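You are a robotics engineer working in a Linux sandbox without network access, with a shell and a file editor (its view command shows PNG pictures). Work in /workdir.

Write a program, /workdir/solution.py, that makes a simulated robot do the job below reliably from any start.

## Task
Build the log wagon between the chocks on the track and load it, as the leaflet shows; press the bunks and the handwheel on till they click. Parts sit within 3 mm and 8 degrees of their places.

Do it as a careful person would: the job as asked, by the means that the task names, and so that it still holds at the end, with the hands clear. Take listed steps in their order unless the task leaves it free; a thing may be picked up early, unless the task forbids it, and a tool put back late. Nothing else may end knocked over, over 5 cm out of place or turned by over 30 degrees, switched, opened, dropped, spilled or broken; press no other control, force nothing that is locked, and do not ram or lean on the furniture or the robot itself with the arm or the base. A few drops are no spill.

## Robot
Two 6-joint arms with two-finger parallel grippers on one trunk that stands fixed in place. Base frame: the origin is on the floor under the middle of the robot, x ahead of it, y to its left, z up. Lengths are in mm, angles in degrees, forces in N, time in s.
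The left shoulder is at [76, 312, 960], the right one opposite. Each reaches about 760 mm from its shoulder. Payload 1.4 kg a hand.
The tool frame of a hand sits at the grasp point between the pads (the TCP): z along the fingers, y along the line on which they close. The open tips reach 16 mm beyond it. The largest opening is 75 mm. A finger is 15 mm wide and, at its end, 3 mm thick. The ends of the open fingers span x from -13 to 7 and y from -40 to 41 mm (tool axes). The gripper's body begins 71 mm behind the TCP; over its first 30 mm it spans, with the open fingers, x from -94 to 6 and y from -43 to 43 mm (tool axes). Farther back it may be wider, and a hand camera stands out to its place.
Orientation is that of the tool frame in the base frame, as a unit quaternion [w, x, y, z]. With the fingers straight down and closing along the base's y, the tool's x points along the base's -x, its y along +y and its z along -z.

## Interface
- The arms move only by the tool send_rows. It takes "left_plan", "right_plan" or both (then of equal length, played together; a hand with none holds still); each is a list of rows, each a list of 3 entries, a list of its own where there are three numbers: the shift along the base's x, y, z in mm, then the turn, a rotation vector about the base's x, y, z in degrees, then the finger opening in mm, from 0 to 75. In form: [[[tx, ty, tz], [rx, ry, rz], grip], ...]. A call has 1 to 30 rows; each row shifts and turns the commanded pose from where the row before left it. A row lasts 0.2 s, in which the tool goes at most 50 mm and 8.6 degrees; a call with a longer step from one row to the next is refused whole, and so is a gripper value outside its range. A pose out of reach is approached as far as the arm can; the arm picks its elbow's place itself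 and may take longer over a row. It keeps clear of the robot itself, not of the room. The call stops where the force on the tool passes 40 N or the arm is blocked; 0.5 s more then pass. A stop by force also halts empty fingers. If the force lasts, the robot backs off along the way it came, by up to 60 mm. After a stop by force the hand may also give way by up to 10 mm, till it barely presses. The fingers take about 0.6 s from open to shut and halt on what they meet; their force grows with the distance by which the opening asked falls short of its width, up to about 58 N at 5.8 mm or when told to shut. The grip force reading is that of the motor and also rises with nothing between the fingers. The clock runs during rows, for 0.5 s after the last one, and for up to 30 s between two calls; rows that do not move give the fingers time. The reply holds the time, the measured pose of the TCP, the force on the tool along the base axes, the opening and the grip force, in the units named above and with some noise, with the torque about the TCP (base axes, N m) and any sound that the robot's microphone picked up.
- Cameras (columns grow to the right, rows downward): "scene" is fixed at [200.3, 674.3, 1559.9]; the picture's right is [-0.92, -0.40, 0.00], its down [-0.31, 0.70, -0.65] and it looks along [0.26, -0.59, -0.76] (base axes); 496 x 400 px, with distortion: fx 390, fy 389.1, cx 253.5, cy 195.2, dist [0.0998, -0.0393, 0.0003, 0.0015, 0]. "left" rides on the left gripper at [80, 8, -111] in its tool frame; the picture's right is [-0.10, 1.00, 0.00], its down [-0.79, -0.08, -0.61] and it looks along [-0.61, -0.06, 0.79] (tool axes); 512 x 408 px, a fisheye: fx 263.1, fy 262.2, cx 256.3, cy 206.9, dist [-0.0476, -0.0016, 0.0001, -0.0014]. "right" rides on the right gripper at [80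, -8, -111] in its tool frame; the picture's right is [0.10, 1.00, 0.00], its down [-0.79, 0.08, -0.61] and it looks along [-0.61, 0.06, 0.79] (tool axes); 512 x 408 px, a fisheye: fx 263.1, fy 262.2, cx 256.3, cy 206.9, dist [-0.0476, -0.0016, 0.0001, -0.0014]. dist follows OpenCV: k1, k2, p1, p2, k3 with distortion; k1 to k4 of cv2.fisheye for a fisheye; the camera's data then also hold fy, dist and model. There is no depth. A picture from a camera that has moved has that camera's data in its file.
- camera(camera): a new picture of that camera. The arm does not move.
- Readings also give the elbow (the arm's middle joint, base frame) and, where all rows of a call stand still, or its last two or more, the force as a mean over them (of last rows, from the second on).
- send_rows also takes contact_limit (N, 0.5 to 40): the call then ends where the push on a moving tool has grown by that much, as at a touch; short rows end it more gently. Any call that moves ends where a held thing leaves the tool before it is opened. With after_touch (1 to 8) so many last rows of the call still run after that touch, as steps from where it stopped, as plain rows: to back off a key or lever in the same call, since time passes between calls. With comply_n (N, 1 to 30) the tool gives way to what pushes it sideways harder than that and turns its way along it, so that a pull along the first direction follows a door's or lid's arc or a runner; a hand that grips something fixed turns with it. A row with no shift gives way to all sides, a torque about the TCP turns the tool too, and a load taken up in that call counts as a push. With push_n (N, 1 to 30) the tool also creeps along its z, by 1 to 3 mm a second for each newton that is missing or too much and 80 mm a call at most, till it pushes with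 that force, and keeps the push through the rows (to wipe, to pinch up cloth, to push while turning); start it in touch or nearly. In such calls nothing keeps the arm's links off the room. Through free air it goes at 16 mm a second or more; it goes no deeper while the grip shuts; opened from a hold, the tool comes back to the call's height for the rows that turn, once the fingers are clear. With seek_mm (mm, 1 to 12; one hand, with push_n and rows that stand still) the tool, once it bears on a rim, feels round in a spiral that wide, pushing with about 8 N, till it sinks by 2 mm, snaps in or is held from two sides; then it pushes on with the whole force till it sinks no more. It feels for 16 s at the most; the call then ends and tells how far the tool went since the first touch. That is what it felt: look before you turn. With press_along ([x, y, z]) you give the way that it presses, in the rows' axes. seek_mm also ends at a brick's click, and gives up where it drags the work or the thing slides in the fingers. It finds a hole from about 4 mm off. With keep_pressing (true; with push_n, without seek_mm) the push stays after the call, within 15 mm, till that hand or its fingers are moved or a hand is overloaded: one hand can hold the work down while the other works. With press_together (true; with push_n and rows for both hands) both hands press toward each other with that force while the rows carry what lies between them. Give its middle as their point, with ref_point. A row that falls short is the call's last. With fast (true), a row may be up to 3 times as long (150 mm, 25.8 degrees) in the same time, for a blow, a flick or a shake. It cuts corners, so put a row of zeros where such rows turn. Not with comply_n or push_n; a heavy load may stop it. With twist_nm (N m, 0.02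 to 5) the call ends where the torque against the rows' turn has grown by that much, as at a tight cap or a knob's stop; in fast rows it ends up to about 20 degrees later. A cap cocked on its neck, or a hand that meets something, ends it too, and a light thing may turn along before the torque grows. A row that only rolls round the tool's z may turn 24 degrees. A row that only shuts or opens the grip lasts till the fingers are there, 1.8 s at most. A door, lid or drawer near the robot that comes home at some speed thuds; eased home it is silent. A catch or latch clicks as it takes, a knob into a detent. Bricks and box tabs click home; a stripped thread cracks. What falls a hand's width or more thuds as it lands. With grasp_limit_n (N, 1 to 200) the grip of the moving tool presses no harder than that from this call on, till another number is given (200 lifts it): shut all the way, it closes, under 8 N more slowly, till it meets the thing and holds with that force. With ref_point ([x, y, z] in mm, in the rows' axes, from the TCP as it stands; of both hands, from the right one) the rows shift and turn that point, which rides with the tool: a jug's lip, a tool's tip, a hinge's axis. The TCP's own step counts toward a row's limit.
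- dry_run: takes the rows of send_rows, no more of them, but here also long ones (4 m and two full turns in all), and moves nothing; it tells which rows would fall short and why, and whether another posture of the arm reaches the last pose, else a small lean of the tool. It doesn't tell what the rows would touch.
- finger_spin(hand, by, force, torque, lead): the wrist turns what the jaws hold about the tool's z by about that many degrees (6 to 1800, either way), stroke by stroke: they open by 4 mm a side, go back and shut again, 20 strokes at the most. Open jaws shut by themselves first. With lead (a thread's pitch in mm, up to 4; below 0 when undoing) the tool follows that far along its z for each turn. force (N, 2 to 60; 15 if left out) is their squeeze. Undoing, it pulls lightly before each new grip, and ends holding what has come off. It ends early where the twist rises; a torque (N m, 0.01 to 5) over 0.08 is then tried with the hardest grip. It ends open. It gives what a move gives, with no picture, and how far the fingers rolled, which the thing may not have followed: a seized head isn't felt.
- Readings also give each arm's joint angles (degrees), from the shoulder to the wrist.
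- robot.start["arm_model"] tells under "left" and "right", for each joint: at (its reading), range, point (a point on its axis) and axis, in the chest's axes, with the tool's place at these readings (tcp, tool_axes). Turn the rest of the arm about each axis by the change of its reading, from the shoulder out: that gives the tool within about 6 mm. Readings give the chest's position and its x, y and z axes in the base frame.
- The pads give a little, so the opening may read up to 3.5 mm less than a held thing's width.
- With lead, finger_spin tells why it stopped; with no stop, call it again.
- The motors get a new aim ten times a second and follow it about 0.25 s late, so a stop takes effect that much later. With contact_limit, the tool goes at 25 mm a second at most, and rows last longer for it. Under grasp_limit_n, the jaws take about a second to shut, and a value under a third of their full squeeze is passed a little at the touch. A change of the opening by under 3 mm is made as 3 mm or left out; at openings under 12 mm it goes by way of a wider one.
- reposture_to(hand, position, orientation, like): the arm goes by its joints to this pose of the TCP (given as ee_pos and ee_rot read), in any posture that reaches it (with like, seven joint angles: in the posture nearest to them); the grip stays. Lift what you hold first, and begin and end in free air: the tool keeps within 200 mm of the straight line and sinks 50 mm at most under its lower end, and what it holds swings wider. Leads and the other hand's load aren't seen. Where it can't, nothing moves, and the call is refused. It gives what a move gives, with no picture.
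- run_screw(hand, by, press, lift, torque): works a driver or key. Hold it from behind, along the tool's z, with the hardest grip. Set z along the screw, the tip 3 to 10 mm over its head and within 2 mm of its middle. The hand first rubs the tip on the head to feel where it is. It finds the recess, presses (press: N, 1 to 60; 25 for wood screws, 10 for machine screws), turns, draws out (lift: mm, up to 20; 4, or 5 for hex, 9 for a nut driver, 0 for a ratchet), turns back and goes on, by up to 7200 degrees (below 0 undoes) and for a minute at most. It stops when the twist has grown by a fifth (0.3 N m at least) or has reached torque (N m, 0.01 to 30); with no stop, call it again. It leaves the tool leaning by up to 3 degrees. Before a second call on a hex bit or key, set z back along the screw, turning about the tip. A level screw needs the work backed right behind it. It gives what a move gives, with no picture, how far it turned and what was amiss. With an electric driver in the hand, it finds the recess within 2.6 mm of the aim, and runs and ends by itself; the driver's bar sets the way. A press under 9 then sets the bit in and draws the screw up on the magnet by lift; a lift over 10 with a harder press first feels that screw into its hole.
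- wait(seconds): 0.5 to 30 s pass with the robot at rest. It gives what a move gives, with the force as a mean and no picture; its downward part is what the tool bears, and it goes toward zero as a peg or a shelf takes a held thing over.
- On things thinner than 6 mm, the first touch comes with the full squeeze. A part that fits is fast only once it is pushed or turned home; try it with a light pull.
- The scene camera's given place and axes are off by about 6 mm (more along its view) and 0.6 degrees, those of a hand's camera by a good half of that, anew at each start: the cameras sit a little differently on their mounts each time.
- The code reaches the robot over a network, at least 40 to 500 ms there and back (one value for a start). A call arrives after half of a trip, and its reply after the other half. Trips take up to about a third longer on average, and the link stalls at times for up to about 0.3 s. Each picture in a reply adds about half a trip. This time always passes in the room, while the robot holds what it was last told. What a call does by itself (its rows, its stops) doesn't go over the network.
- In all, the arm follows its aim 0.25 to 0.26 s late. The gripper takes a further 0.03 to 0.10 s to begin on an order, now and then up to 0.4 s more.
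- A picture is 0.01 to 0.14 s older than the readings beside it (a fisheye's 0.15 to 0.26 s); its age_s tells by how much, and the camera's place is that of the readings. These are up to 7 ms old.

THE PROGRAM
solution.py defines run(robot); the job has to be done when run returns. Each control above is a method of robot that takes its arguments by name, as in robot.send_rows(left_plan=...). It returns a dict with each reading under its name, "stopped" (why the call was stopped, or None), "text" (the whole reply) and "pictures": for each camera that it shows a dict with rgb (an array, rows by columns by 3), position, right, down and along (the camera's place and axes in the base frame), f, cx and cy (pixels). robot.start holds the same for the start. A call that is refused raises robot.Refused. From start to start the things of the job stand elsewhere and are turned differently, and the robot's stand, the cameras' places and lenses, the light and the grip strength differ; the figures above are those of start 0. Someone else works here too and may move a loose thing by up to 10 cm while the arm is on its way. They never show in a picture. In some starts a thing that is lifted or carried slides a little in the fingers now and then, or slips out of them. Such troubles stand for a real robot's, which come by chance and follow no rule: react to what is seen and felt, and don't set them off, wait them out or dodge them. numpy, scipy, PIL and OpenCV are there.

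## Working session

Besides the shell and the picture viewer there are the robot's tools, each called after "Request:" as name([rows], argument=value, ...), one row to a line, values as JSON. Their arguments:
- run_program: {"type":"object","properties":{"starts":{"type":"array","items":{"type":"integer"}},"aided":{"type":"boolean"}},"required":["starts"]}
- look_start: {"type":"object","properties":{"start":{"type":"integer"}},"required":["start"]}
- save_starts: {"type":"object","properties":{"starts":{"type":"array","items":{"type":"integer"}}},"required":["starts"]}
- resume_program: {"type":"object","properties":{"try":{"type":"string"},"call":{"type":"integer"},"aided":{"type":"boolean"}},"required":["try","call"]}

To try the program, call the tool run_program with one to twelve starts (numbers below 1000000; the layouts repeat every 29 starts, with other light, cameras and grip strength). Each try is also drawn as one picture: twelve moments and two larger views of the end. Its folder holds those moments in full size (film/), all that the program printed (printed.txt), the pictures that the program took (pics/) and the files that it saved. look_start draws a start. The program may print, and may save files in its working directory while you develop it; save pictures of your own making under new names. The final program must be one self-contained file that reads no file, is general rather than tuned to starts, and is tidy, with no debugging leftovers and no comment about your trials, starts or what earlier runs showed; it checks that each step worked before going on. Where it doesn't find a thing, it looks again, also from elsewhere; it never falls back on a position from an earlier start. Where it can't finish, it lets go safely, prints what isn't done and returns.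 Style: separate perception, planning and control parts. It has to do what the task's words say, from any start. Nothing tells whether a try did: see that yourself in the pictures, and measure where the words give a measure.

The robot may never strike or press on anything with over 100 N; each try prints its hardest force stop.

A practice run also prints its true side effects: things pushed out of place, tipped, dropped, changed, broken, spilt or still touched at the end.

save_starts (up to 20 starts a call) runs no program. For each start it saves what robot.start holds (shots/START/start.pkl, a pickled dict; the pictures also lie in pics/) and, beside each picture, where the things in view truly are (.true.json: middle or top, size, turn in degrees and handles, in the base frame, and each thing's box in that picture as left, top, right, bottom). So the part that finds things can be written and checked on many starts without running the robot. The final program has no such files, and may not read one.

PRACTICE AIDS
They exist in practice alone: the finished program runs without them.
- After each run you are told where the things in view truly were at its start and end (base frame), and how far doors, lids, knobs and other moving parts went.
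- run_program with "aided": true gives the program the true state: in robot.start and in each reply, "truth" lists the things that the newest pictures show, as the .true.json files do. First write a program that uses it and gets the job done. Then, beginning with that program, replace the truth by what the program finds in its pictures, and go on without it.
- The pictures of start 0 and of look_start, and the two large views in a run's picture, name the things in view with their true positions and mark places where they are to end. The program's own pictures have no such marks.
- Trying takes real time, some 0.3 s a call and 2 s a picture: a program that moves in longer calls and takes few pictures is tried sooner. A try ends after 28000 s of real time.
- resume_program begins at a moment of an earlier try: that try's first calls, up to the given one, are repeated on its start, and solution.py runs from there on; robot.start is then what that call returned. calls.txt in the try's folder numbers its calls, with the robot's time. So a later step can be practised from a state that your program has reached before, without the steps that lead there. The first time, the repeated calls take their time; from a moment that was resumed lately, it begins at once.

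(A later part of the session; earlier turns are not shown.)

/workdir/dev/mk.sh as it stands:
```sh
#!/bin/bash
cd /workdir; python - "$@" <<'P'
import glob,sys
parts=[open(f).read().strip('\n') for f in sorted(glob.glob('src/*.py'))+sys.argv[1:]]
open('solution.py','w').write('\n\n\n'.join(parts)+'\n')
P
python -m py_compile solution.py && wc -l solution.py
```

```bash
cd /workdir && cp -r src dev/src_bak10 && dev/mk.sh && grep -n -i -E "dbg|debug|open\(|pickle|truth|np\.load|imread|imwrite|start [0-9]|TODO|import " solution.py | cut -c1-150; grep -n "print(" solution.py | cut -c1-170; grep -n "#" solution.py | grep -v "# =====" | cut -c1-170; python3 dev/unused.py | tail
```

```text
3117 solution.py
7:import collections
8:import contextlib
9:import copy
10:import itertools
12:import cv2
13:import numpy as np
14:from scipy import linalg, ndimage
15:from scipy.sparse import csgraph
16:from scipy.spatial.transform import Rotation
2915:                print(f"{place.name if place else 'last look'}: {trouble}")
3110:        print(trouble)
3115:        print("The wagon is built and loaded.")
3117:        print("Not done:", ", ".join(undone) or "the whole wagon")
19:# Geometry
262:# Perception: pictures, and where they were taken from
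426:    # Straight stretches of a finger's silhouette: two ends as (x, distance from the pad's plane, z), and a count.
429:    # The finger's section at several z: the x of its slanted edge, and its thickness.
476:# Perception: fitting shapes to the edges in pictures
555:        # The size of a small thing in a picture is too unsure to tell how far it is.
631:# Perception: placing each picture in the room
686:# The kit: shapes of the things, and their places on the wagon
988:# Perception: finding things
991:# Colours beside the mat's, as (log red/green, log blue/green, log green): in the light, in shade, and their spread.
1263:# Perception: what is known of the room
1400:# The arms' geometry, and how their true poses differ from their readings
1560:# Planning: room for the arm
1760:# Planning: grasps, and the way of a part to its place
1962:# Planning: steadying the wagon with the shut fingertips
2028:# Planning: raking in a part that lies beyond the fingers' grasp, with a stake
2093:# Control: driving one arm
2330:# Control: looking and moving with both arms
2552:# Control: looking for things
2562:    # Where things are sought first, as corners of a region about the track's middle.
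2686:# Control: putting a part in its place
2879:# Control: the job
never loaded: ['__add__', '__len__', '_']
outline unused args ['eye'] locals []
default never overridden Fingers hide margin
default never overridden None painted halo
default never overridden None edging count
default never overridden None best_views count
default never overridden Scene free_spots count
long lines []
Counter({110: 102, 120: 52, 130: 2})
```

Request:
run_program(starts=[161,162,164,166,168,171,173,145,149,152,155,158])

```text
start 161: the program ran to its end; ended at 1340 s after 901 calls; force stops 0; side effects: none; picture: runs/071_start161/film.png
truly, at the start (base frame, mm): wheelset middle [320.0, -204.0, 764.0], turned 95.0 degrees; wheelset middle [319.0, -279.0, 764.0], turned 80.0 degrees; wagon frame middle [424.0, 309.0, 785.0], turned 7.0 degrees; knuckle coupler middle [466.0, 226.0, 756.0], turned -83.0 degrees; knuckle coupler middle [657.0, 303.0, 748.0], turned -95.0 degrees; stake middle [314.0, 207.0, 783.0], turned -83.0 degrees; stake middle [350.0, 211.0, 783.0], turned -83.0 degrees; stake middle [387.0, 216.0, 783.0], turned -83.0 degrees; stake middle [424.0, 220.0, 783.0], turned -83.0 degrees; log middle [567.0, -304.0, 765.0], turned -92.0 degrees; log middle [511.0, -302.0, 765.0], turned -92.0 degrees; log middle [455.0, -300.0, 765.0], turned -92.0 degrees; log bunk middle [385.0, -365.0, 757.0], turned -174.0 degrees; log bunk middle [308.0, -391.0, 757.0], turned 52.0 degrees; brake handwheel middle [604.0, 217.0, 748.0], turned -137.0 degrees; wheel and log board middle [453.0, -300.0, 748.0], turned -92.0 degrees
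truly, at the end (base frame, mm): wheelset middle [486.0, 52.0, 784.0], turned 90.0 degrees; wheelset middle [486.0, -52.0, 784.0], turned 90.0 degrees; wagon frame middle [486.0, 0.0, 810.0], turned -90.0 degrees; knuckle coupler middle [485.0, 126.0, 803.0], turned 90.0 degrees; knuckle coupler middle [486.0, -126.0, 803.0], turned -90.0 degrees; stake middle [521.0, -52.0, 850.0], turned -15.0 degrees; stake middle [451.0, -52.0, 850.0], turned -19.0 degrees; stake middle [522.0, 53.0, 850.0], turned -100.0 degrees; stake middle [450.0, 51.0, 850.0], turned -104.0 degrees; log middle [487.0, 1.0, 870.0], turned -90.0 degrees; log middle [471.0, 0.0, 845.0], turned -90.0 degrees; log middle [502.0, 0.0, 845.0], turned 90.0 degrees; log bunk middle [486.0, 52.0, 823.0], turned -89.0 degrees; log bunk middle [486.0, -52.0, 823.0], turned 90.0 degrees; brake handwheel middle [460.0, -98.0, 845.0], turned -177.0 degrees; wheel and log board middle [452.0, -300.0, 748.0], turned -92.0 degrees
The wagon is built and loaded.

start 162: the program ran to its end; ended at 1618 s after 952 calls; force stops 0; side effects: none; picture: runs/071_start162/film.png
truly, at the start (base frame, mm): wheelset middle [297.0, -167.0, 764.0], turned -55.0 degrees; wheelset middle [315.0, -246.0, 764.0], turned -92.0 degrees; wagon frame middle [414.0, 368.0, 785.0], turned 3.0 degrees; knuckle coupler middle [356.0, 249.0, 756.0], turned -168.0 degrees; knuckle coupler middle [611.0, 233.0, 748.0], turned -71.0 degrees; stake middle [297.0, 274.0, 783.0], turned -87.0 degrees; stake middle [334.0, 276.0, 783.0], turned -87.0 degrees; stake middle [371.0, 277.0, 783.0], turned -87.0 degrees; stake middle [408.0, 279.0, 783.0], turned -87.0 degrees; log middle [566.0, -253.0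, 765.0], turned -91.0 degrees; log middle [510.0, -251.0, 765.0], turned -91.0 degrees; log middle [454.0, -250.0, 765.0], turned -91.0 degrees; log bunk middle [368.0, -288.0, 757.0], turned -91.0 degrees; log bunk middle [367.0, -336.0, 757.0], turned -91.0 degrees; brake handwheel middle [692.0, 291.0, 748.0], turned -79.0 degrees; chocked track middle [485.0, 50.0, 758.0], turned -90.0 degrees
truly, at the end (base frame, mm): wheelset middle [486.0, 102.0, 784.0], turned -90.0 degrees; wheelset middle [486.0, -2.0, 784.0], turned -90.0 degrees; wagon frame middle [486.0, 50.0, 810.0], turned -90.0 degrees; knuckle coupler middle [487.0, -75.0, 803.0], turned -90.0 degrees; stake middle [451.0, 102.0, 850.0], turned -129.0 degrees; stake middle [522.0, -2.0, 850.0], turned 135.0 degrees; stake middle [522.0, 103.0, 850.0], turned -136.0 degrees; stake middle [451.0, -1.0, 850.0], turned -41.0 degrees; log middle [486.0, 50.0, 870.0], turned -90.0 degrees; log middle [503.0, 50.0, 845.0], turned -90.0 degrees; log middle [470.0, 50.0, 845.0], turned -90.0 degrees; log bunk middle [486.0, 102.0, 823.0], turned -89.0 degrees; log bunk middle [487.0, -2.0, 823.0], turned -90.0 degrees; brake handwheel middle [461.0, -48.0, 845.0], turned -179.0 degrees; wagon frame board middle [417.0, 328.0, 752.0], turned -87.0 degrees; yellow duster middle [554.0, -463.0, 765.0], its own corners [[538.0, -499.0, 743.0], [430.0, -480.0, 747.0], [512.0, -467.0, 794.0], [672.0, -499.0, 744.0]], 27% lying open
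The wagon is built and loaded.

start 164: the program crashed; ended at 2193 s after 1194 calls; force stops 0; side effects: none; picture: runs/071_start164/film.png
truly, at the start (base frame, mm): wheelset middle [421.0, -128.0, 764.0], turned 0.0 degrees; wheelset middle [458.0, -215.0, 768.0], turned -89.0 degrees; wagon frame middle [560.0, 365.0, 785.0], turned 2.0 degrees; knuckle coupler middle [586.0, 270.0, 756.0], turned 93.0 degrees; knuckle coupler middle [638.0, 292.0, 756.0], turned -86.0 degrees; stake middle [441.0, 273.0, 783.0], turned -88.0 degrees; stake middle [478.0, 274.0, 783.0], turned -88.0 degrees; stake middle [515.0, 275.0, 783.0], turned -88.0 degrees; stake middle [552.0, 276.0, 783.0], turned -88.0 degrees; log middle [654.0, -226.0, 765.0], turned -89.0 degrees; log middle [598.0, -227.0, 765.0], turned -89.0 degrees; log middle [542.0, -228.0, 765.0], turned -89.0 degrees; log bunk middle [459.0, -269.0, 757.0], turned -89.0 degrees; log bunk middle [416.0, -355.0, 755.0], turned 169.0 degrees; brake handwheel middle [679.0, 220.0, 748.0], turned 70.0 degrees; wheel and log board middle [540.0, -228.0, 748.0], turned -89.0 degrees
truly, at the end (base frame, mm): wheelset middle [581.0, 103.0, 784.0], turned 90.0 degrees; wheelset middle [617.0, -2.0, 777.0], turned -100.0 degrees; wagon frame middle [643.0, 48.0, 794.0], turned -109.0 degrees; knuckle coupler middle [803.0, 202.0, 747.0], turned -42.0 degrees; knuckle coupler middle [601.0, -71.0, 804.0], turned -111.0 degrees; stake middle [441.0, 273.0, 783.0], turned -88.0 degrees; stake middle [442.0, 33.0, 746.0], turned -155.0 degrees; stake middle [389.0, -73.0, 746.0], turned 62.0 degrees; stake middle [552.0, 276.0, 783.0], turned -88.0 degrees; log middle [654.0, -225.0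, 765.0], turned -89.0 degrees; log middle [598.0, -227.0, 765.0], turned -89.0 degrees; log middle [543.0, -228.0, 765.0], turned -89.0 degrees; log bunk middle [630.0, -1.0, 814.0], turned -109.0 degrees; log bunk middle [664.0, 97.0, 799.0], turned -109.0 degrees; brake handwheel middle [598.0, -34.0, 848.0], turned 106.0 degrees; wagon frame board middle [562.0, 325.0, 752.0], turned -88.0 degrees
far stake of the right bunk: the stake is not where it was
far stake of the right bunk: the left arm was stopped: out of reach
far stake of the right bunk: the frame is not where it was
far stake of the right bunk: the left arm was stopped: out of reach
far stake of the right bunk: the frame is not where it was
Traceback (most recent call last):
  File "solution.py", line 3108, in run
    job.build()
    ~~~~~~~~~^^
  File "solution.py", line 2896, in build
    self.fill()
    ~~~~~~~~~^^
  File "solution.py", line 2909, in fill
    self.work_on(place)
    ~~~~~~~~~~~~^^^^^^^
  File "solution.py", line 3047, in work_on
    if not self.doubts() and not self.rake_nearer(parts):
                                 ~~~~~~~~~~~~~~~~^^^^^^^
  File "solution.py", line 3060, in rake_nearer
    plan = plan_raking(hand.arm, part, [stake for stake in self.loose(STAKE) if stake is not part], self.scene)
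  File "solution.py", line 2083, in plan_raking
    if plan_stroke(arm, part, inverse(hold.grip.pose), scene.room, scene.solids(part, stake)):
       ~~~~~~~~~~~^^^^^^^^^^^^^^^^^^^^^^^^^^^^^^^^^^^^^^^^^^^^^^^^^^^^^^^^^^^^^^^^^^^^^^^^^^^
  File "solution.py", line 2060, in plan_stroke
    start = behind[part.solids.distance(behind) < 11][-1]
            ~~~~~~~~~~~~~~~~~~~~~~~~~~~~~~~~~~~~~~~~~^^^^
IndexError: index -1 is out of bounds for axis 0 with size 0

start 166: the program ran to its end; ended at 1611 s after 1021 calls; force stops 0; side effects: none; picture: runs/071_start166/film.png
truly, at the start (base frame, mm): wheelset middle [372.0, -42.0, 768.0], turned -56.0 degrees; wheelset middle [413.0, -127.0, 768.0], turned -91.0 degrees; wagon frame middle [465.0, 461.0, 785.0], turned 9.0 degrees; knuckle coupler middle [512.0, 368.0, 756.0], turned 142.0 degrees; knuckle coupler middle [722.0, 426.0, 748.0], turned -154.0 degrees; stake middle [359.0, 354.0, 783.0], turned -81.0 degrees; stake middle [395.0, 360.0, 783.0], turned -81.0 degrees; stake middle [432.0, 366.0, 783.0], turned -81.0 degrees; stake middle [468.0, 372.0, 783.0], turned -81.0 degrees; log middle [609.0, -143.0, 765.0], turned -91.0 degrees; log middle [553.0, -143.0, 765.0], turned -91.0 degrees; log middle [497.0, -142.0, 765.0], turned -91.0 degrees; log bunk middle [413.0, -181.0, 757.0], turned -91.0 degrees; log bunk middle [431.0, -247.0, 757.0], turned 83.0 degrees; brake handwheel middle [697.0, 482.0, 748.0], turned 138.0 degrees; wheel and log board middle [495.0, -142.0, 748.0], turned -91.0 degrees
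truly, at the end (base frame, mm): wheelset middle [535.0, 202.0, 784.0], turned 91.0 degrees; wheelset middle [536.0, 98.0, 784.0], turned -89.0 degrees; wagon frame middle [536.0, 150.0, 810.0], turned -89.0 degrees; knuckle coupler middle [534.0, 276.0, 803.0], turned 91.0 degrees; knuckle coupler middle [538.0, 24.0, 803.0], turned -89.0 degrees; stake middle [573.0, 98.0, 850.0], turned -154.0 degrees; stake middle [501.0, 98.0, 850.0], turned -133.0 degrees; stake middle [500.0, 202.0, 850.0], turned 141.0 degrees; stake middle [571.0, 203.0, 850.0], turned -46.0 degrees; log middle [537.0, 150.0, 870.0], turned -89.0 degrees; log middle [520.0, 149.0, 845.0], turned -89.0 degrees; log middle [553.0, 151.0, 845.0], turned -89.0 degrees; log bunk middle [536.0, 98.0, 823.0], turned -90.0 degrees; log bunk middle [535.0, 202.0, 823.0], turned 91.0 degrees; brake handwheel middle [511.0, 52.0, 845.0], turned 97.0 degrees; wagon frame board middle [472.0, 422.0, 752.0], turned -81.0 degrees
The wagon is built and loaded.

start 168: the program ran to its end; ended at 2454 s after 1468 calls; force stops 0; side effects: none; picture: runs/071_start168/film.png
truly, at the start (base frame, mm): wheelset middle [414.0, -152.0, 760.0], turned 99.0 degrees; wheelset middle [463.0, -261.0, 768.0], turned -90.0 degrees; wagon frame middle [530.0, 302.0, 785.0], turned -1.0 degrees; knuckle coupler middle [525.0, 182.0, 756.0], turned -23.0 degrees; knuckle coupler middle [788.0, 208.0, 748.0], turned 149.0 degrees; stake middle [406.0, 217.0, 783.0], turned -91.0 degrees; stake middle [443.0, 216.0, 783.0], turned -91.0 degrees; stake middle [480.0, 215.0, 783.0], turned -91.0 degrees; stake middle [517.0, 214.0, 783.0], turned -91.0 degrees; log middle [659.0, -275.0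, 765.0], turned -90.0 degrees; log middle [603.0, -275.0, 765.0], turned -90.0 degrees; log middle [547.0, -275.0, 765.0], turned -90.0 degrees; log bunk middle [463.0, -315.0, 757.0], turned -90.0 degrees; log bunk middle [488.0, -390.0, 756.0], turned 16.0 degrees; brake handwheel middle [669.0, 206.0, 756.0], turned -97.0 degrees; wagon frame board middle [529.0, 262.0, 752.0], turned -91.0 degrees
truly, at the end (base frame, mm): wheelset middle [586.0, 52.0, 784.0], turned 90.0 degrees; wheelset middle [586.0, -52.0, 784.0], turned -90.0 degrees; wagon frame middle [587.0, 0.0, 810.0], turned -90.0 degrees; knuckle coupler middle [586.0, 126.0, 803.0], turned 90.0 degrees; knuckle coupler middle [587.0, -126.0, 803.0], turned -90.0 degrees; stake middle [622.0, -52.0, 850.0], turned -149.0 degrees; stake middle [622.0, 52.0, 850.0], turned -132.0 degrees; stake middle [552.0, 51.0, 850.0], turned -15.0 degrees; stake middle [552.0, -52.0, 850.0], turned -178.0 degrees; log middle [588.0, 0.0, 871.0], turned 90.0 degrees; log middle [573.0, -1.0, 845.0], turned 90.0 degrees; log middle [603.0, -1.0, 845.0], turned -90.0 degrees; log bunk middle [587.0, 52.0, 823.0], turned -90.0 degrees; log bunk middle [587.0, -52.0, 823.0], turned 90.0 degrees; brake handwheel middle [561.0, -98.0, 845.0], turned -166.0 degrees; wagon frame board middle [529.0, 262.0, 752.0], turned -91.0 degrees
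left bunk: the bunk is not where it was
The wagon is built and loaded.

start 171: the program ran to its end; ended at 1514 s after 949 calls; force stops 0; side effects: none; picture: runs/071_start171/film.png
truly, at the start (base frame, mm): wheelset middle [289.0, -186.0, 768.0], turned -127.0 degrees; wheelset middle [313.0, -261.0, 768.0], turned -90.0 degrees; wagon frame middle [386.0, 319.0, 785.0], turned 2.0 degrees; knuckle coupler middle [420.0, 233.0, 756.0], turned -88.0 degrees; knuckle coupler middle [539.0, 226.0, 754.0], turned -22.0 degrees; stake middle [266.0, 227.0, 783.0], turned -88.0 degrees; stake middle [303.0, 228.0, 783.0], turned -88.0 degrees; stake middle [340.0, 230.0, 783.0], turned -88.0 degrees; stake middle [377.0, 231.0, 783.0], turned -88.0 degrees; log middle [509.0, -275.0, 765.0], turned -90.0 degrees; log middle [453.0, -275.0, 765.0], turned -90.0 degrees; log middle [397.0, -275.0, 765.0], turned -90.0 degrees; log bunk middle [329.0, -379.0, 757.0], turned -4.0 degrees; log bunk middle [239.0, -386.0, 751.0], turned -173.0 degrees; brake handwheel middle [592.0, 203.0, 748.0], turned -94.0 degrees; chocked track middle [435.0, 0.0, 758.0], turned -90.0 degrees
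truly, at the end (base frame, mm): wheelset middle [436.0, -52.0, 784.0], turned -90.0 degrees; wheelset middle [435.0, 52.0, 784.0], turned -90.0 degrees; wagon frame middle [435.0, 0.0, 810.0], turned -90.0 degrees; knuckle coupler middle [436.0, -126.0, 803.0], turned -90.0 degrees; stake middle [399.0, 51.0, 850.0], turned -40.0 degrees; stake middle [470.0, -52.0, 850.0], turned 172.0 degrees; stake middle [399.0, -52.0, 850.0], turned -72.0 degrees; stake middle [470.0, 52.0, 850.0], turned -59.0 degrees; log middle [418.0, -1.0, 845.0], turned 90.0 degrees; log middle [434.0, -1.0, 870.0], turned -90.0 degrees; log middle [451.0, -1.0, 845.0], turned 90.0 degrees; log bunk middle [435.0, 52.0, 823.0], turned 91.0 degrees; log bunk middle [436.0, -52.0, 823.0], turned -90.0 degrees; brake handwheel middle [410.0, -99.0, 845.0], turned -126.0 degrees; wheel and log board middle [395.0, -275.0, 748.0], turned -90.0 degrees; yellow duster middle [504.0, -513.0, 765.0], its own corners [[488.0, -549.0, 743.0], [380.0, -530.0, 747.0], [462.0, -517.0, 794.0], [622.0, -549.0, 744.0]], 27% lying open
The wagon is built and loaded.

start 173: the program ran to its end; ended at 1824 s after 967 calls; force stops 0; side effects: none; picture: runs/071_start173/film.png
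truly, at the start (base frame, mm): wheelset middle [273.0, -214.0, 768.0], turned 117.0 degrees; wheelset middle [312.0, -296.0, 768.0], turned -88.0 degrees; wagon frame middle [385.0, 296.0, 785.0], turned 3.0 degrees; knuckle coupler middle [422.0, 211.0, 756.0], turned -87.0 degrees; knuckle coupler middle [687.0, 250.0, 748.0], turned -25.0 degrees; stake middle [268.0, 202.0, 783.0], turned -87.0 degrees; stake middle [305.0, 204.0, 783.0], turned -87.0 degrees; stake middle [342.0, 206.0, 783.0], turned -87.0 degrees; stake middle [379.0, 208.0, 783.0], turned -87.0 degrees; log middle [508.0, -304.0, 765.0], turned -88.0 degrees; log middle [452.0, -306.0, 765.0], turned -88.0 degrees; log middle [396.0, -307.0, 765.0], turned -88.0 degrees; log bunk middle [314.0, -350.0, 757.0], turned -88.0 degrees; log bunk middle [225.0, -327.0, 751.0], turned 13.0 degrees; brake handwheel middle [528.0, 198.0, 756.0], turned -88.0 degrees; chocked track middle [435.0, 0.0, 758.0], turned -90.0 degrees
truly, at the end (base frame, mm): wheelset middle [435.0, -52.0, 784.0], turned 90.0 degrees; wheelset middle [435.0, 52.0, 784.0], turned -90.0 degrees; wagon frame middle [434.0, -1.0, 810.0], turned -90.0 degrees; knuckle coupler middle [434.0, 125.0, 803.0], turned 90.0 degrees; knuckle coupler middle [434.0, -127.0, 803.0], turned -90.0 degrees; stake middle [399.0, 51.0, 850.0], turned 173.0 degrees; stake middle [397.0, -53.0, 850.0], turned 18.0 degrees; stake middle [471.0, -53.0, 850.0], turned -40.0 degrees; stake middle [471.0, 51.0, 850.0], turned -143.0 degrees; log middle [434.0, -1.0, 869.0], turned -90.0 degrees; log middle [452.0, -1.0, 845.0], turned 90.0 degrees; log middle [417.0, -1.0, 845.0], turned 89.0 degrees; log bunk middle [434.0, 51.0, 823.0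], turned -90.0 degrees; log bunk middle [434.0, -53.0, 823.0], turned -91.0 degrees; brake handwheel middle [408.0, -99.0, 845.0], turned -52.0 degrees; wheel and log board middle [394.0, -307.0, 748.0], turned -88.0 degrees
right coupler: the fingers shut to 0 mm on the coupler
near stake of the left bunk: the stake is not where it was
last look: the stake is not where it was
The wagon is built and loaded.

start 145: the program ran to its end; ended at 1678 s after 1040 calls; force stops 0; side effects: none; picture: runs/071_start145/film.png
truly, at the start (base frame, mm): wheelset middle [405.0, -98.0, 764.0], turned -116.0 degrees; wheelset middle [468.0, -175.0, 768.0], turned -89.0 degrees; wagon frame middle [511.0, 403.0, 785.0], turned 5.0 degrees; knuckle coupler middle [551.0, 319.0, 756.0], turned -85.0 degrees; knuckle coupler middle [700.0, 369.0, 748.0], turned 62.0 degrees; stake middle [398.0, 304.0, 783.0], turned -85.0 degrees; stake middle [435.0, 308.0, 783.0], turned -85.0 degrees; stake middle [471.0, 311.0, 783.0], turned -85.0 degrees; stake middle [508.0, 315.0, 783.0], turned -85.0 degrees; log middle [664.0, -186.0, 765.0], turned -89.0 degrees; log middle [608.0, -187.0, 765.0], turned -89.0 degrees; log middle [552.0, -188.0, 765.0], turned -89.0 degrees; log bunk middle [469.0, -229.0, 757.0], turned -89.0 degrees; log bunk middle [432.0, -272.0, 757.0], turned -93.0 degrees; brake handwheel middle [751.0, 351.0, 748.0], turned -46.0 degrees; wagon frame board middle [515.0, 363.0, 752.0], turned -85.0 degrees
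truly, at the end (base frame, mm): wheelset middle [585.0, 152.0, 784.0], turned -91.0 degrees; wheelset middle [584.0, 48.0, 784.0], turned -90.0 degrees; wagon frame middle [585.0, 100.0, 810.0], turned -91.0 degrees; knuckle coupler middle [586.0, 225.0, 803.0], turned 90.0 degrees; knuckle coupler middle [584.0, -26.0, 803.0], turned -90.0 degrees; stake middle [549.0, 49.0, 850.0], turned 177.0 degrees; stake middle [551.0, 152.0, 850.0], turned -136.0 degrees; stake middle [621.0, 151.0, 850.0], turned 164.0 degrees; stake middle [620.0, 47.0, 850.0], turned -46.0 degrees; log middle [586.0, 100.0, 870.0], turned -90.0 degrees; log middle [569.0, 99.0, 845.0], turned -90.0 degrees; log middle [602.0, 100.0, 845.0], turned 90.0 degrees; log bunk middle [585.0, 48.0, 823.0], turned -91.0 degrees; log bunk middle [586.0, 152.0, 823.0], turned 89.0 degrees; brake handwheel middle [558.0, 2.0, 845.0], turned -116.0 degrees; wagon frame board middle [515.0, 363.0, 752.0], turned -85.0 degrees
The wagon is built and loaded.

start 149: the program ran to its end; ended at 1584 s after 1145 calls; force stops 0; side effects: none; picture: runs/071_start149/film.png
truly, at the start (base frame, mm): wheelset middle [292.0, -56.0, 764.0], turned 33.0 degrees; wheelset middle [310.0, -161.0, 768.0], turned -88.0 degrees; wagon frame middle [401.0, 401.0, 785.0], turned -5.0 degrees; knuckle coupler middle [426.0, 312.0, 756.0], turned -95.0 degrees; knuckle coupler middle [490.0, 285.0, 756.0], turned -42.0 degrees; stake middle [272.0, 324.0, 783.0], turned -95.0 degrees; stake middle [309.0, 321.0, 783.0], turned -95.0 degrees; stake middle [346.0, 318.0, 783.0], turned -95.0 degrees; stake middle [383.0, 315.0, 783.0], turned -95.0 degrees; log middle [506.0, -169.0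, 765.0], turned -88.0 degrees; log middle [450.0, -170.0, 765.0], turned -88.0 degrees; log middle [394.0, -172.0, 765.0], turned -88.0 degrees; log bunk middle [272.0, -230.0, 757.0], turned 98.0 degrees; log bunk middle [313.0, -293.0, 755.0], turned 78.0 degrees; brake handwheel middle [627.0, 332.0, 748.0], turned -155.0 degrees; wheel and log board middle [392.0, -172.0, 748.0], turned -88.0 degrees
truly, at the end (base frame, mm): wheelset middle [435.0, 152.0, 784.0], turned 90.0 degrees; wagon frame middle [435.0, 100.0, 810.0], turned -90.0 degrees; knuckle coupler middle [436.0, -26.0, 803.0], turned -90.0 degrees; knuckle coupler middle [435.0, 226.0, 803.0], turned 90.0 degrees; stake middle [399.0, 152.0, 850.0], turned -163.0 degrees; stake middle [470.0, 151.0, 850.0], turned -173.0 degrees; stake middle [470.0, 48.0, 850.0], turned -120.0 degrees; stake middle [399.0, 47.0, 850.0], turned -110.0 degrees; log middle [434.0, 99.0, 870.0], turned -90.0 degrees; log middle [450.0, 99.0, 845.0], turned -91.0 degrees; log middle [418.0, 99.0, 845.0], turned -90.0 degrees; log bunk middle [435.0, 152.0, 823.0], turned 90.0 degrees; log bunk middle [435.0, 48.0, 823.0], turned 90.0 degrees; brake handwheel middle [410.0, 2.0, 845.0], turned 137.0 degrees; wagon frame board middle [399.0, 362.0, 752.0], turned -95.0 degrees; yellow duster middle [504.0, -413.0, 765.0], its own corners [[488.0, -449.0, 743.0], [380.0, -430.0, 747.0], [462.0, -417.0, 794.0], [622.0, -449.0, 744.0]], 27% lying open
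far stake of the left bunk: the left arm was stopped: stopped in row 6 (left hand): the held thing left the tool; the commanded pose is now the measured one
The wagon is built and loaded.

start 152: the program ran to its end; ended at 1463 s after 699 calls; force stops 0; side effects: none; picture: runs/071_start152/film.png
truly, at the start (base frame, mm): wheelset middle [455.0, -58.0, 768.0], turned -93.0 degrees; wheelset middle [466.0, -119.0, 768.0], turned -88.0 degrees; wagon frame middle [545.0, 455.0, 785.0], turned 0.0 degrees; knuckle coupler middle [574.0, 341.0, 756.0], turned -118.0 degrees; knuckle coupler middle [798.0, 365.0, 748.0], turned -78.0 degrees; stake middle [423.0, 367.0, 783.0], turned -90.0 degrees; stake middle [460.0, 367.0, 783.0], turned -90.0 degrees; stake middle [497.0, 367.0, 783.0], turned -90.0 degrees; stake middle [534.0, 367.0, 783.0], turned -90.0 degrees; log middle [647.0, -142.0, 765.0], turned -93.0 degrees; log middle [591.0, -140.0, 765.0], turned -93.0 degrees; log middle [535.0, -137.0, 765.0], turned -93.0 degrees; log bunk middle [450.0, -174.0, 757.0], turned -93.0 degrees; log bunk middle [448.0, -222.0, 757.0], turned -93.0 degrees; brake handwheel middle [631.0, 375.0, 756.0], turned 55.0 degrees; wheel and log board middle [533.0, -137.0, 748.0], turned -93.0 degrees
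truly, at the end (base frame, mm): wheelset middle [585.0, 130.0, 784.0], turned 90.0 degrees; wheelset middle [585.0, 25.0, 784.0], turned 90.0 degrees; wagon frame middle [586.0, 78.0, 810.0], turned -90.0 degrees; knuckle coupler middle [587.0, 203.0, 803.0], turned 89.0 degrees; knuckle coupler middle [428.0, 153.0, 748.0], turned 1.0 degrees; stake middle [422.0, 367.0, 783.0], turned 167.0 degrees; stake middle [459.0, 367.0, 783.0], turned -90.0 degrees; stake middle [496.0, 367.0, 783.0], turned 107.0 degrees; stake middle [528.0, 372.0, 784.0], turned -107.0 degrees; log middle [647.0, -142.0, 765.0], turned -93.0 degrees; log middle [591.0, -140.0, 765.0], turned -93.0 degrees; log middle [535.0, -137.0, 765.0], turned -93.0 degrees; log bunk middle [450.0, -174.0, 757.0], turned -93.0 degrees; log bunk middle [448.0, -221.0, 757.0], turned -93.0 degrees; brake handwheel middle [630.0, 375.0, 756.0], turned 55.0 degrees; wagon frame board middle [544.0, 415.0, 752.0], turned -90.0 degrees
right coupler: the coupler can't be set down with this grip
right coupler: the frame is not where it was
frame: the fingers shut to 20 mm on the frame
frame: the fingers shut to 20 mm on the frame
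frame: the stake is not where it was
frame: no frame was found that a hand can take
Not done: frame, right coupler, left bunk, right bunk, handwheel, far stake of the right bunk, far stake of the left bunk, near stake of the right bunk, near stake of the left bunk, far log, near log, top log

start 155: the program ran to its end; ended at 2119 s after 1201 calls; force stops 0; side effects: none; picture: runs/071_start155/film.png
truly, at the start (base frame, mm): wheelset middle [468.0, -58.0, 764.0], turned -158.0 degrees; wheelset middle [458.0, -162.0, 768.0], turned -94.0 degrees; wagon frame middle [534.0, 418.0, 785.0], turned -6.0 degrees; knuckle coupler middle [556.0, 327.0, 756.0], turned -96.0 degrees; knuckle coupler middle [622.0, 309.0, 756.0], turned 129.0 degrees; stake middle [403.0, 344.0, 783.0], turned -96.0 degrees; stake middle [440.0, 340.0, 783.0], turned -96.0 degrees; stake middle [477.0, 336.0, 783.0], turned -96.0 degrees; stake middle [514.0, 332.0, 783.0], turned -96.0 degrees; log middle [652.0, -189.0, 765.0], turned -94.0 degrees; log middle [597.0, -185.0, 765.0], turned -94.0 degrees; log middle [541.0, -181.0, 765.0], turned -94.0 degrees; log bunk middle [377.0, -110.0, 751.0], turned 171.0 degrees; log bunk middle [451.0, -263.0, 757.0], turned -94.0 degrees; brake handwheel middle [791.0, 355.0, 748.0], turned 89.0 degrees; wagon frame board middle [530.0, 378.0, 752.0], turned -96.0 degrees
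truly, at the end (base frame, mm): wheelset middle [586.0, 152.0, 784.0], turned -90.0 degrees; wheelset middle [586.0, 48.0, 784.0], turned -90.0 degrees; wagon frame middle [586.0, 100.0, 810.0], turned -91.0 degrees; knuckle coupler middle [584.0, -26.0, 803.0], turned -91.0 degrees; knuckle coupler middle [587.0, 226.0, 803.0], turned 89.0 degrees; stake middle [550.0, 49.0, 850.0], turned -122.0 degrees; stake middle [621.0, 152.0, 850.0], turned -45.0 degrees; stake middle [551.0, 152.0, 850.0], turned -148.0 degrees; stake middle [620.0, 48.0, 850.0], turned -163.0 degrees; log middle [587.0, 100.0, 870.0], turned -91.0 degrees; log middle [602.0, 100.0, 845.0], turned 90.0 degrees; log middle [571.0, 99.0, 845.0], turned -91.0 degrees; log bunk middle [585.0, 48.0, 823.0], turned 89.0 degrees; log bunk middle [586.0, 152.0, 823.0], turned -91.0 degrees; brake handwheel middle [558.0, 2.0, 845.0], turned 108.0 degrees; wagon frame board middle [531.0, 378.0, 752.0], turned -96.0 degrees
right coupler: the coupler is not where it was
The wagon is built and loaded.

start 158: the program ran to its end; ended at 2001 s after 1054 calls; force stops 0; side effects: none; picture: runs/071_start158/film.png
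truly, at the start (base frame, mm): wheelset middle [392.0, -69.0, 764.0], turned 51.0 degrees; wheelset middle [412.0, -172.0, 768.0], turned -90.0 degrees; wagon frame middle [500.0, 412.0, 785.0], turned -4.0 degrees; knuckle coupler middle [449.0, 292.0, 756.0], turned 177.0 degrees; knuckle coupler middle [582.0, 283.0, 756.0], turned -40.0 degrees; stake middle [372.0, 333.0, 783.0], turned -94.0 degrees; stake middle [408.0, 331.0, 783.0], turned -94.0 degrees; stake middle [445.0, 328.0, 783.0], turned -94.0 degrees; stake middle [482.0, 325.0, 783.0], turned -94.0 degrees; log middle [607.0, -186.0, 765.0], turned -90.0 degrees; log middle [551.0, -186.0, 765.0], turned -90.0 degrees; log middle [495.0, -186.0, 765.0], turned -90.0 degrees; log bunk middle [411.0, -226.0, 757.0], turned -90.0 degrees; log bunk middle [371.0, -300.0, 756.0], turned -164.0 degrees; brake handwheel middle [647.0, 331.0, 750.0], turned 100.0 degrees; wheel and log board middle [493.0, -186.0, 748.0], turned -90.0 degrees
truly, at the end (base frame, mm): wheelset middle [536.0, 48.0, 784.0], turned -90.0 degrees; wagon frame middle [536.0, 101.0, 810.0], turned -90.0 degrees; knuckle coupler middle [536.0, -25.0, 803.0], turned -90.0 degrees; knuckle coupler middle [537.0, 227.0, 803.0], turned 90.0 degrees; stake middle [572.0, 153.0, 850.0], turned -180.0 degrees; stake middle [500.0, 49.0, 850.0], turned -137.0 degrees; stake middle [571.0, 48.0, 850.0], turned -132.0 degrees; stake middle [501.0, 153.0, 850.0], turned -97.0 degrees; log middle [535.0, 101.0, 870.0], turned -90.0 degrees; log middle [551.0, 100.0, 845.0], turned -90.0 degrees; log middle [519.0, 101.0, 845.0], turned -90.0 degrees; log bunk middle [536.0, 49.0, 823.0], turned -91.0 degrees; log bunk middle [537.0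, 153.0, 823.0], turned -90.0 degrees; brake handwheel middle [510.0, 3.0, 845.0], turned -152.0 degrees; wagon frame board middle [498.0, 372.0, 752.0], turned -94.0 degrees; yellow duster middle [604.0, -412.0, 765.0], its own corners [[588.0, -449.0, 743.0], [480.0, -430.0, 747.0], [562.0, -416.0, 794.0], [722.0, -448.0, 744.0]], 27% lying open
right coupler: the coupler is not where it was
The wagon is built and loaded.
```

```bash
cd /workdir && ls runs/071_start164 runs/071_start164/film | head -40; cat dev/lg.sh; head -5 runs/071_start164/calls.txt | cut -c1-300; ls runs/071_start164/pics | wc -l; cat dev/dbg.py
```

```text
runs/071_start164:
calls.txt
film
film.png
pics
printed.txt
solution.py

runs/071_start164/film:
00_0s.png
01_51s.png
02_124s.png
03_203s.png
04_325s.png
05_499s.png
06_762s.png
07_991s.png
08_1230s.png
09_1447s.png
10_1805s.png
11_2193s.png
#!/bin/bash
# lg.sh RUN FROM TO [all]
if [ -z "$4" ]; then F='look \|own moved\|refine\|glide\|checkpoint\|withdraw'; else F='checkpoint\|withdraw'; fi
awk -F'[][ ]' -v a=$2 -v b=$3 '$2>=a && $2<=b' /workdir/runs/$1/log.txt | grep -v "$F" | sed -E 's/(left|right) joints allow a turn about the tool.s z of: \[[^]]*\]//; s/; the commanded pose is now the measured one//; s/ +/ /g; s/^\[([0-9]+) [0-9]+s\]/\1/' | cut -c1-${W:-170}
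1 3.3 s send_rows
2 3.4 s camera
3 5.8 s send_rows
4 5.9 s camera
5 8.1 s send_rows
826
# ---- development harness ----
import pickle, time, os, re, traceback
np.set_printoptions(precision=2, suppress=True, linewidth=200)
cv2.setNumThreads(1)
class DBG:
    n=0; f=None; truth={}; t0=time.process_time(); shot=0; robot=None
def say(*a):
    if DBG.f is None: DBG.f=open('log.txt','w')
    print('[%d %.0fs]'%(DBG.n,time.process_time()-DBG.t0),*a,file=DBG.f,flush=True)
_call=Link.call
def call(self,name,**a):
    DBG.n+=1
    r=_call(self,name,**a)
    if r.get('truth'): DBG.last_truth=r['truth']
    for t in r.get('truth',[]): DBG.truth[(t['name'],tuple(t['centre']))]=t
    txt=r['text']; extra=[l for l in txt.split('\n') if not re.match(r'(time_s|left_|right_|chest|$)',l)]
    if name!='camera' and (r.get('stopped') or len(extra)>DBG.__dict__.get('quiet',1)): say('   >>',name,{k:v for k,v in a.items() if 'plan' not in k},r.get('stopped'),' / '.join(extra)[:400])
    return r
Link.call=call
def dd(a,b):
    d=difference(a,b); d[3:]=np.degrees(d[3:]); return d
def overlay(v,things,scene,centre,name,half=80,sc=3):
    u=np.round(v.project(centre)).astype(int); u=np.clip(u,half-20,[511-half+20,407-half+20])
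    im=cv2.warpAffine(v.rgb[:,:,::-1],np.array([[-sc,0,sc*(u[0]+half)],[0,-sc,sc*(u[1]+half)]],float),(2*half*sc,2*half*sc),flags=cv2.INTER_CUBIC)
    im=(255*(im/255.)**0.7).astype(np.uint8)
    for t,col in zip(things,[(0,0,255),(255,255,0),(0,255,255),(255,0,255)]*3):
        for q in (u+half-visible_lines(t.kind.shape,t.pose,v,scene.screens(t))[1])*sc: cv2.circle(im,tuple(np.round(q*16).astype(int)),14,col,-1,cv2.LINE_AA,4)
    cv2.putText(im,name,(5,18),0,0.55,(0,255,255),2); os.makedirs('o',exist_ok=True); cv2.imwrite('o/'+name+'.jpg',im,[1,88])
_look=Worker.look
def look(self,hands,spreads=None,expected=None):
    before={t:t.pose for t in spreads or {}}; own={t:t.own for t in before}; tools=[h.tool for h in hands]
    missing=_look(self,hands,spreads,expected); views=list(self.scene.views)[-len(hands):]
    for k,(h,v,t) in enumerate(zip(hands,views,tools)):
        name='%03d'%v.n
        say('  look',name,h.side,'share %.2f'%v.share,'innov',dd(h.tool,t),'doubt %.2f'%v.doubt(h.tool[:3,3]))
        if spreads: overlay(v,list(spreads),self.scene,list(spreads)[0].centre,name)
        if DBG.__dict__.get('keep',True):
            os.makedirs('w',exist_ok=True)
            pickle.dump(dict(truth=v.truth,before=[(t.kind.name,p) for t,p in before.items()],rgb=v.rgb,side=h.side,pose=v.pose,cov=v.covariance,share=v.share,mount=v.mount,opening=v.fingers.opening,screens=(v.screens.poses,v.screens.halves,v.screens.round),things=[(t.kind.name,t.pose,t is h.held) for t in self.scene.things]),open('w/'+name+'.pkl','wb'))
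    for t in before:
        each=[edge_terms(t.kind.shape,t.pose,v,1.5,self.scene.screens(t)) for v in views]
        say('     ',t.kind.name,'MISSING' if t in missing else '',' '.join('%.2f/%d'%(support(*e,np.zeros(6)),len(e[1])) for e in each),'own moved',dd(t.own,own[t]),'at',t.pose[:3,3])
    return missing
Worker.look=look
class _P(pickle.Pickler):
    def persistent_id(s,o):
        if isinstance(o,Kind): return ('kind',o.name)
        if isinstance(o,type) and globals().get(o.__name__) is o: return ('class',o.__name__)
        if o is DBG.robot: return ('robot','')
class _U(pickle.Unpickler):
    def persistent_load(s,p):
        if p[0]=='kind': return [k for k in globals().values() if isinstance(k,Kind) and k.name==p[1]][0]
        return globals()[p[1]] if p[0]=='class' else DBG.robot
def checkpoint(w,name):
    views=w.scene.views; w.scene.views=collections.deque(maxlen=views.maxlen); reading=w.link.reading; w.link.reading={k:v for k,v in reading.items() if k!='pictures'}
    with open('cp_%s.pkl'%name,'wb') as f: _P(f).dump((w,DBG.n,DBG.truth))
    w.scene.views=views; w.link.reading=reading; say('== checkpoint',name,'call',DBG.n)
def restore(robot,path):
    DBG.robot=robot; w,DBG.n,DBG.truth=_U(open(path,'rb')).load(); return w
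def save_lens(robot):
    if 'left' in robot.start.get('pictures',{}): pickle.dump(robot.start['pictures'],open('lens.pkl','wb'))

_restore=restore
def restore(robot,path):
    w=_restore(robot,path)
    for h in w.hands:
        h.strain=np.zeros(6)
        if not hasattr(h,'wander'): h.wander=np.zeros(6); h.last_joints=h.motors
    return w
_plan=Job.plan
def plan(self,place,parts):
    t0=time.process_time(); r=_plan(self,place,parts)
    if r is None: say('PLAN',place.name,'NONE','%.1fs'%(time.process_time()-t0)); return r
    part,tr=r; say('PLAN',place.name,part.centre,tr.arm.side,'cost %.1f'%tr.cost,'take',tr.take.tool[:3,2],'%.0f'%tr.take.opening,'put',tr.put.tool[:3,2],'%.0f'%tr.put.opening,'stage',tr.stage and tr.stage.settled[:3,3],'%.1fs'%(time.process_time()-t0)); return r
Job.plan=plan
def traced(cls,name,show):
    f=getattr(cls,name)
    def g(self,*a,**k):
        r=f(self,*a,**k); say('  ',name,*show(self,r,*a)); return r
    setattr(cls,name,g)
def _miss(f): m=f.place.miss(f.part); return m[0],'%.1f'%m[1]
traced(Fitting,'align',lambda s,r,*a:_miss(s)); traced(Fitting,'lower',lambda s,r,*a:(a[0],*_miss(s),s.hand.force))
traced(Fitting,'run',lambda s,r,*a:('RESULT',s.place.name,*_miss(s)))
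traced(Hand,'feel_in',lambda s,r,*a:(s.side,s.force,s.tool[:3,3])); traced(Worker,'rake',lambda s,r,*a:('RAKED',a[1].centre,'r %.0f'%np.linalg.norm((a[1].centre-a[0].arm.base)[:2]))); traced(Worker,'let_go',lambda s,r,*a:(a[0].force,))
traced(Hand,'bear',lambda s,r,*a:(s.side,'%.0f'%a[1],'clicks',s.link.clicks,'F',s.force,'tip',apply(s.tool,a[0]),'strain',s.strain.round(1))); traced(Worker,'take',lambda s,r,*a:('opening',a[0].opening))
Builder=Job
_refine=refine
def refine(kind,t,views,others):
    t0=time.process_time(); f=_refine(kind,t,views,others)
    if f.support>LOOKS[kind].least-0.15: say('     refine',kind.name,apply(f.pose,kind.centre),'s%.2f p%.2f'%(f.support,paint_score(kind,f.pose,views)),'up %.2f'%f.pose[2,2],len(views),'%.1fs'%(time.process_time()-t0))
    return f
_find=find
def find(kind,views,low,high,count,others,hints=(),margin=0.):
    r=_find(kind,views,low,high,count,others,hints,margin); say('FIND',kind.name,count,len(views),'views ->',[apply(t,kind.centre) for t in r[0]],len(r[1]))
    if getattr(DBG,'keepfind',True) and DBG.f is not None:
        os.makedirs('f',exist_ok=True); pickle.dump(dict(kind=kind.name,views=[getattr(v,'n',None) for v in views],low=low,high=high,count=count,others=(others.poses,others.halves,others.round),hints=hints,found=r[0]),open('f/%03d_%s.pkl'%(DBG.n,kind.name.replace(' ','')),'wb'))
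    return r
_snap=Worker.snap
def snap(self,hand):
    v=_snap(self,hand); v.n=DBG.n; v.truth=DBG.__dict__.get('last_truth'); return v
Worker.snap=snap

import builtins
def print(*a,**k):
    if 'file' in k: return builtins.print(*a,**k)
    say('PRINT',*a); DBG.troubles=DBG.__dict__.get('troubles',0)+1
    if str(a[0]).startswith(('Not done','The wagon','CRASH','calls')): builtins.print(*[str(x)[:60] for x in a])
_work_on=Job.work_on
def work_on(self,place):
    if DBG.n>2600 or DBG.__dict__.get('troubles',0)>22: raise RuntimeError('dev cap')
    checkpoint(self,'%04d'%DBG.n); return _work_on(self,place)
Job.work_on=work_on
_glide=Hand.glide
def glide(self,point,goal,*a):
    n=DBG.n; r=_glide(self,point,goal,*a); say('     glide',self.side,'left %.1f'%r,'off',(apply(self.tool,point)-goal)[:2],'F',self.force,DBG.n-n,'calls'); return r
Hand.glide=glide
for _n in ('search','put_away','withdraw','review','set_down'): traced(Job,_n,lambda s,r,*a:(r if not isinstance(r,np.ndarray) else r[:3,3],))
_run=run
def run(robot):
    DBG.robot=robot; save_lens(robot)
    try: _run(robot)
    except Exception: say(traceback.format_exc()); print('CRASH',traceback.format_exc()[-400:])
    print('calls',DBG.n,'cpu %.0f'%(time.process_time()-DBG.t0))
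traced(Snapping,'run',lambda s,r,*a:('SNAPPED',s.place.name,*_miss(s)))
_restore2=restore
def restore(robot,path):
    w=_restore2(robot,path)
    for p in w.places: p.snaps=p.kind in (BUNK,HANDWHEEL); p.tries=getattr(p,'tries',0)
    return w
_restore3=restore
def restore(robot,path):
    w=_restore3(robot,path)
    if not hasattr(w,'bound_for'): w.bound_for=w.rack=None
    w.link.hands=w.hands
    return w
_plan_stroke=plan_stroke
def plan_stroke(arm,part,held,*a):
    t0=time.process_time(); s=_plan_stroke(arm,part,held,*a)
    if s is None: say('PLAN stroke NONE')
    else: tool=s.first@inverse(held); say('PLAN stroke',part.kind.name,part.centre,'r %.0f'%np.linalg.norm((part.centre-arm.base)[:2]),'yaw %.0f'%yaw_of(part.pose),'shift',s.shift[:2],'up',s.first[:3,2],'q',arm.solve(tool).round(),'%.1fs'%(time.process_time()-t0))
    return s

_ps=plan_snapping
def plan_snapping(arm,other,*a):
    t0=time.process_time(); r=_ps(arm,other,*a)
    say('PLAN snapping',r and ('cost %.1f %.1f'%(r[0].cost,r[1].cost),r[0].tool[:3,2].round(2).tolist(),r[1].tool[:3,2].round(2).tolist(),apply(r[1].tool,r[1].tip).round().tolist()),'%.1fs'%(time.process_time()-t0)); return r
_restore4=restore
def restore(robot,path):
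    w=_restore4(robot,path)
    for h in w.hands: h.mount_support=getattr(h,'mount_support',0.9)
    return w

_restore5=restore
def restore(robot,path):
    w=_restore5(robot,path); w.link.popped=getattr(w.link,'popped',False); w.efforts=collections.Counter()
    for t in w.scene.things: t.lost=getattr(t,'lost',False)
    for p in w.places: p.end_play=getattr(p,'end_play',TOLERANCE)
    return w
_blockers=Job.blockers
def blockers(self,place):
    r=_blockers(self,place)
    if r: say('PLAN BLOCKERS',place.name,[(t.kind.name,t.centre) for t in r])
    return r
Job.blockers=blockers
traced(Job,'find_unsnapped',lambda s,r,*a:('UNSNAPPED',[(p.name,p.clicked,p.miss(p.part)[0].round(1).tolist()) for p in s.places if p.snaps and p.part]))
_restore6=restore
def restore(robot,path):
    w=_restore6(robot,path); w.reviewed=getattr(w,'reviewed',False)
    for p in w.places: p.tries=getattr(p,'tries',0)
    w.scene.mat=w.scene.mat[w.scene.mat[:,0]>NEAREST_X]
    return w
_restore7=restore
def restore(robot,path):
    w=_restore7(robot,path)
    for t in w.scene.things: t.inspected=getattr(t,'inspected',False)
    return w
```

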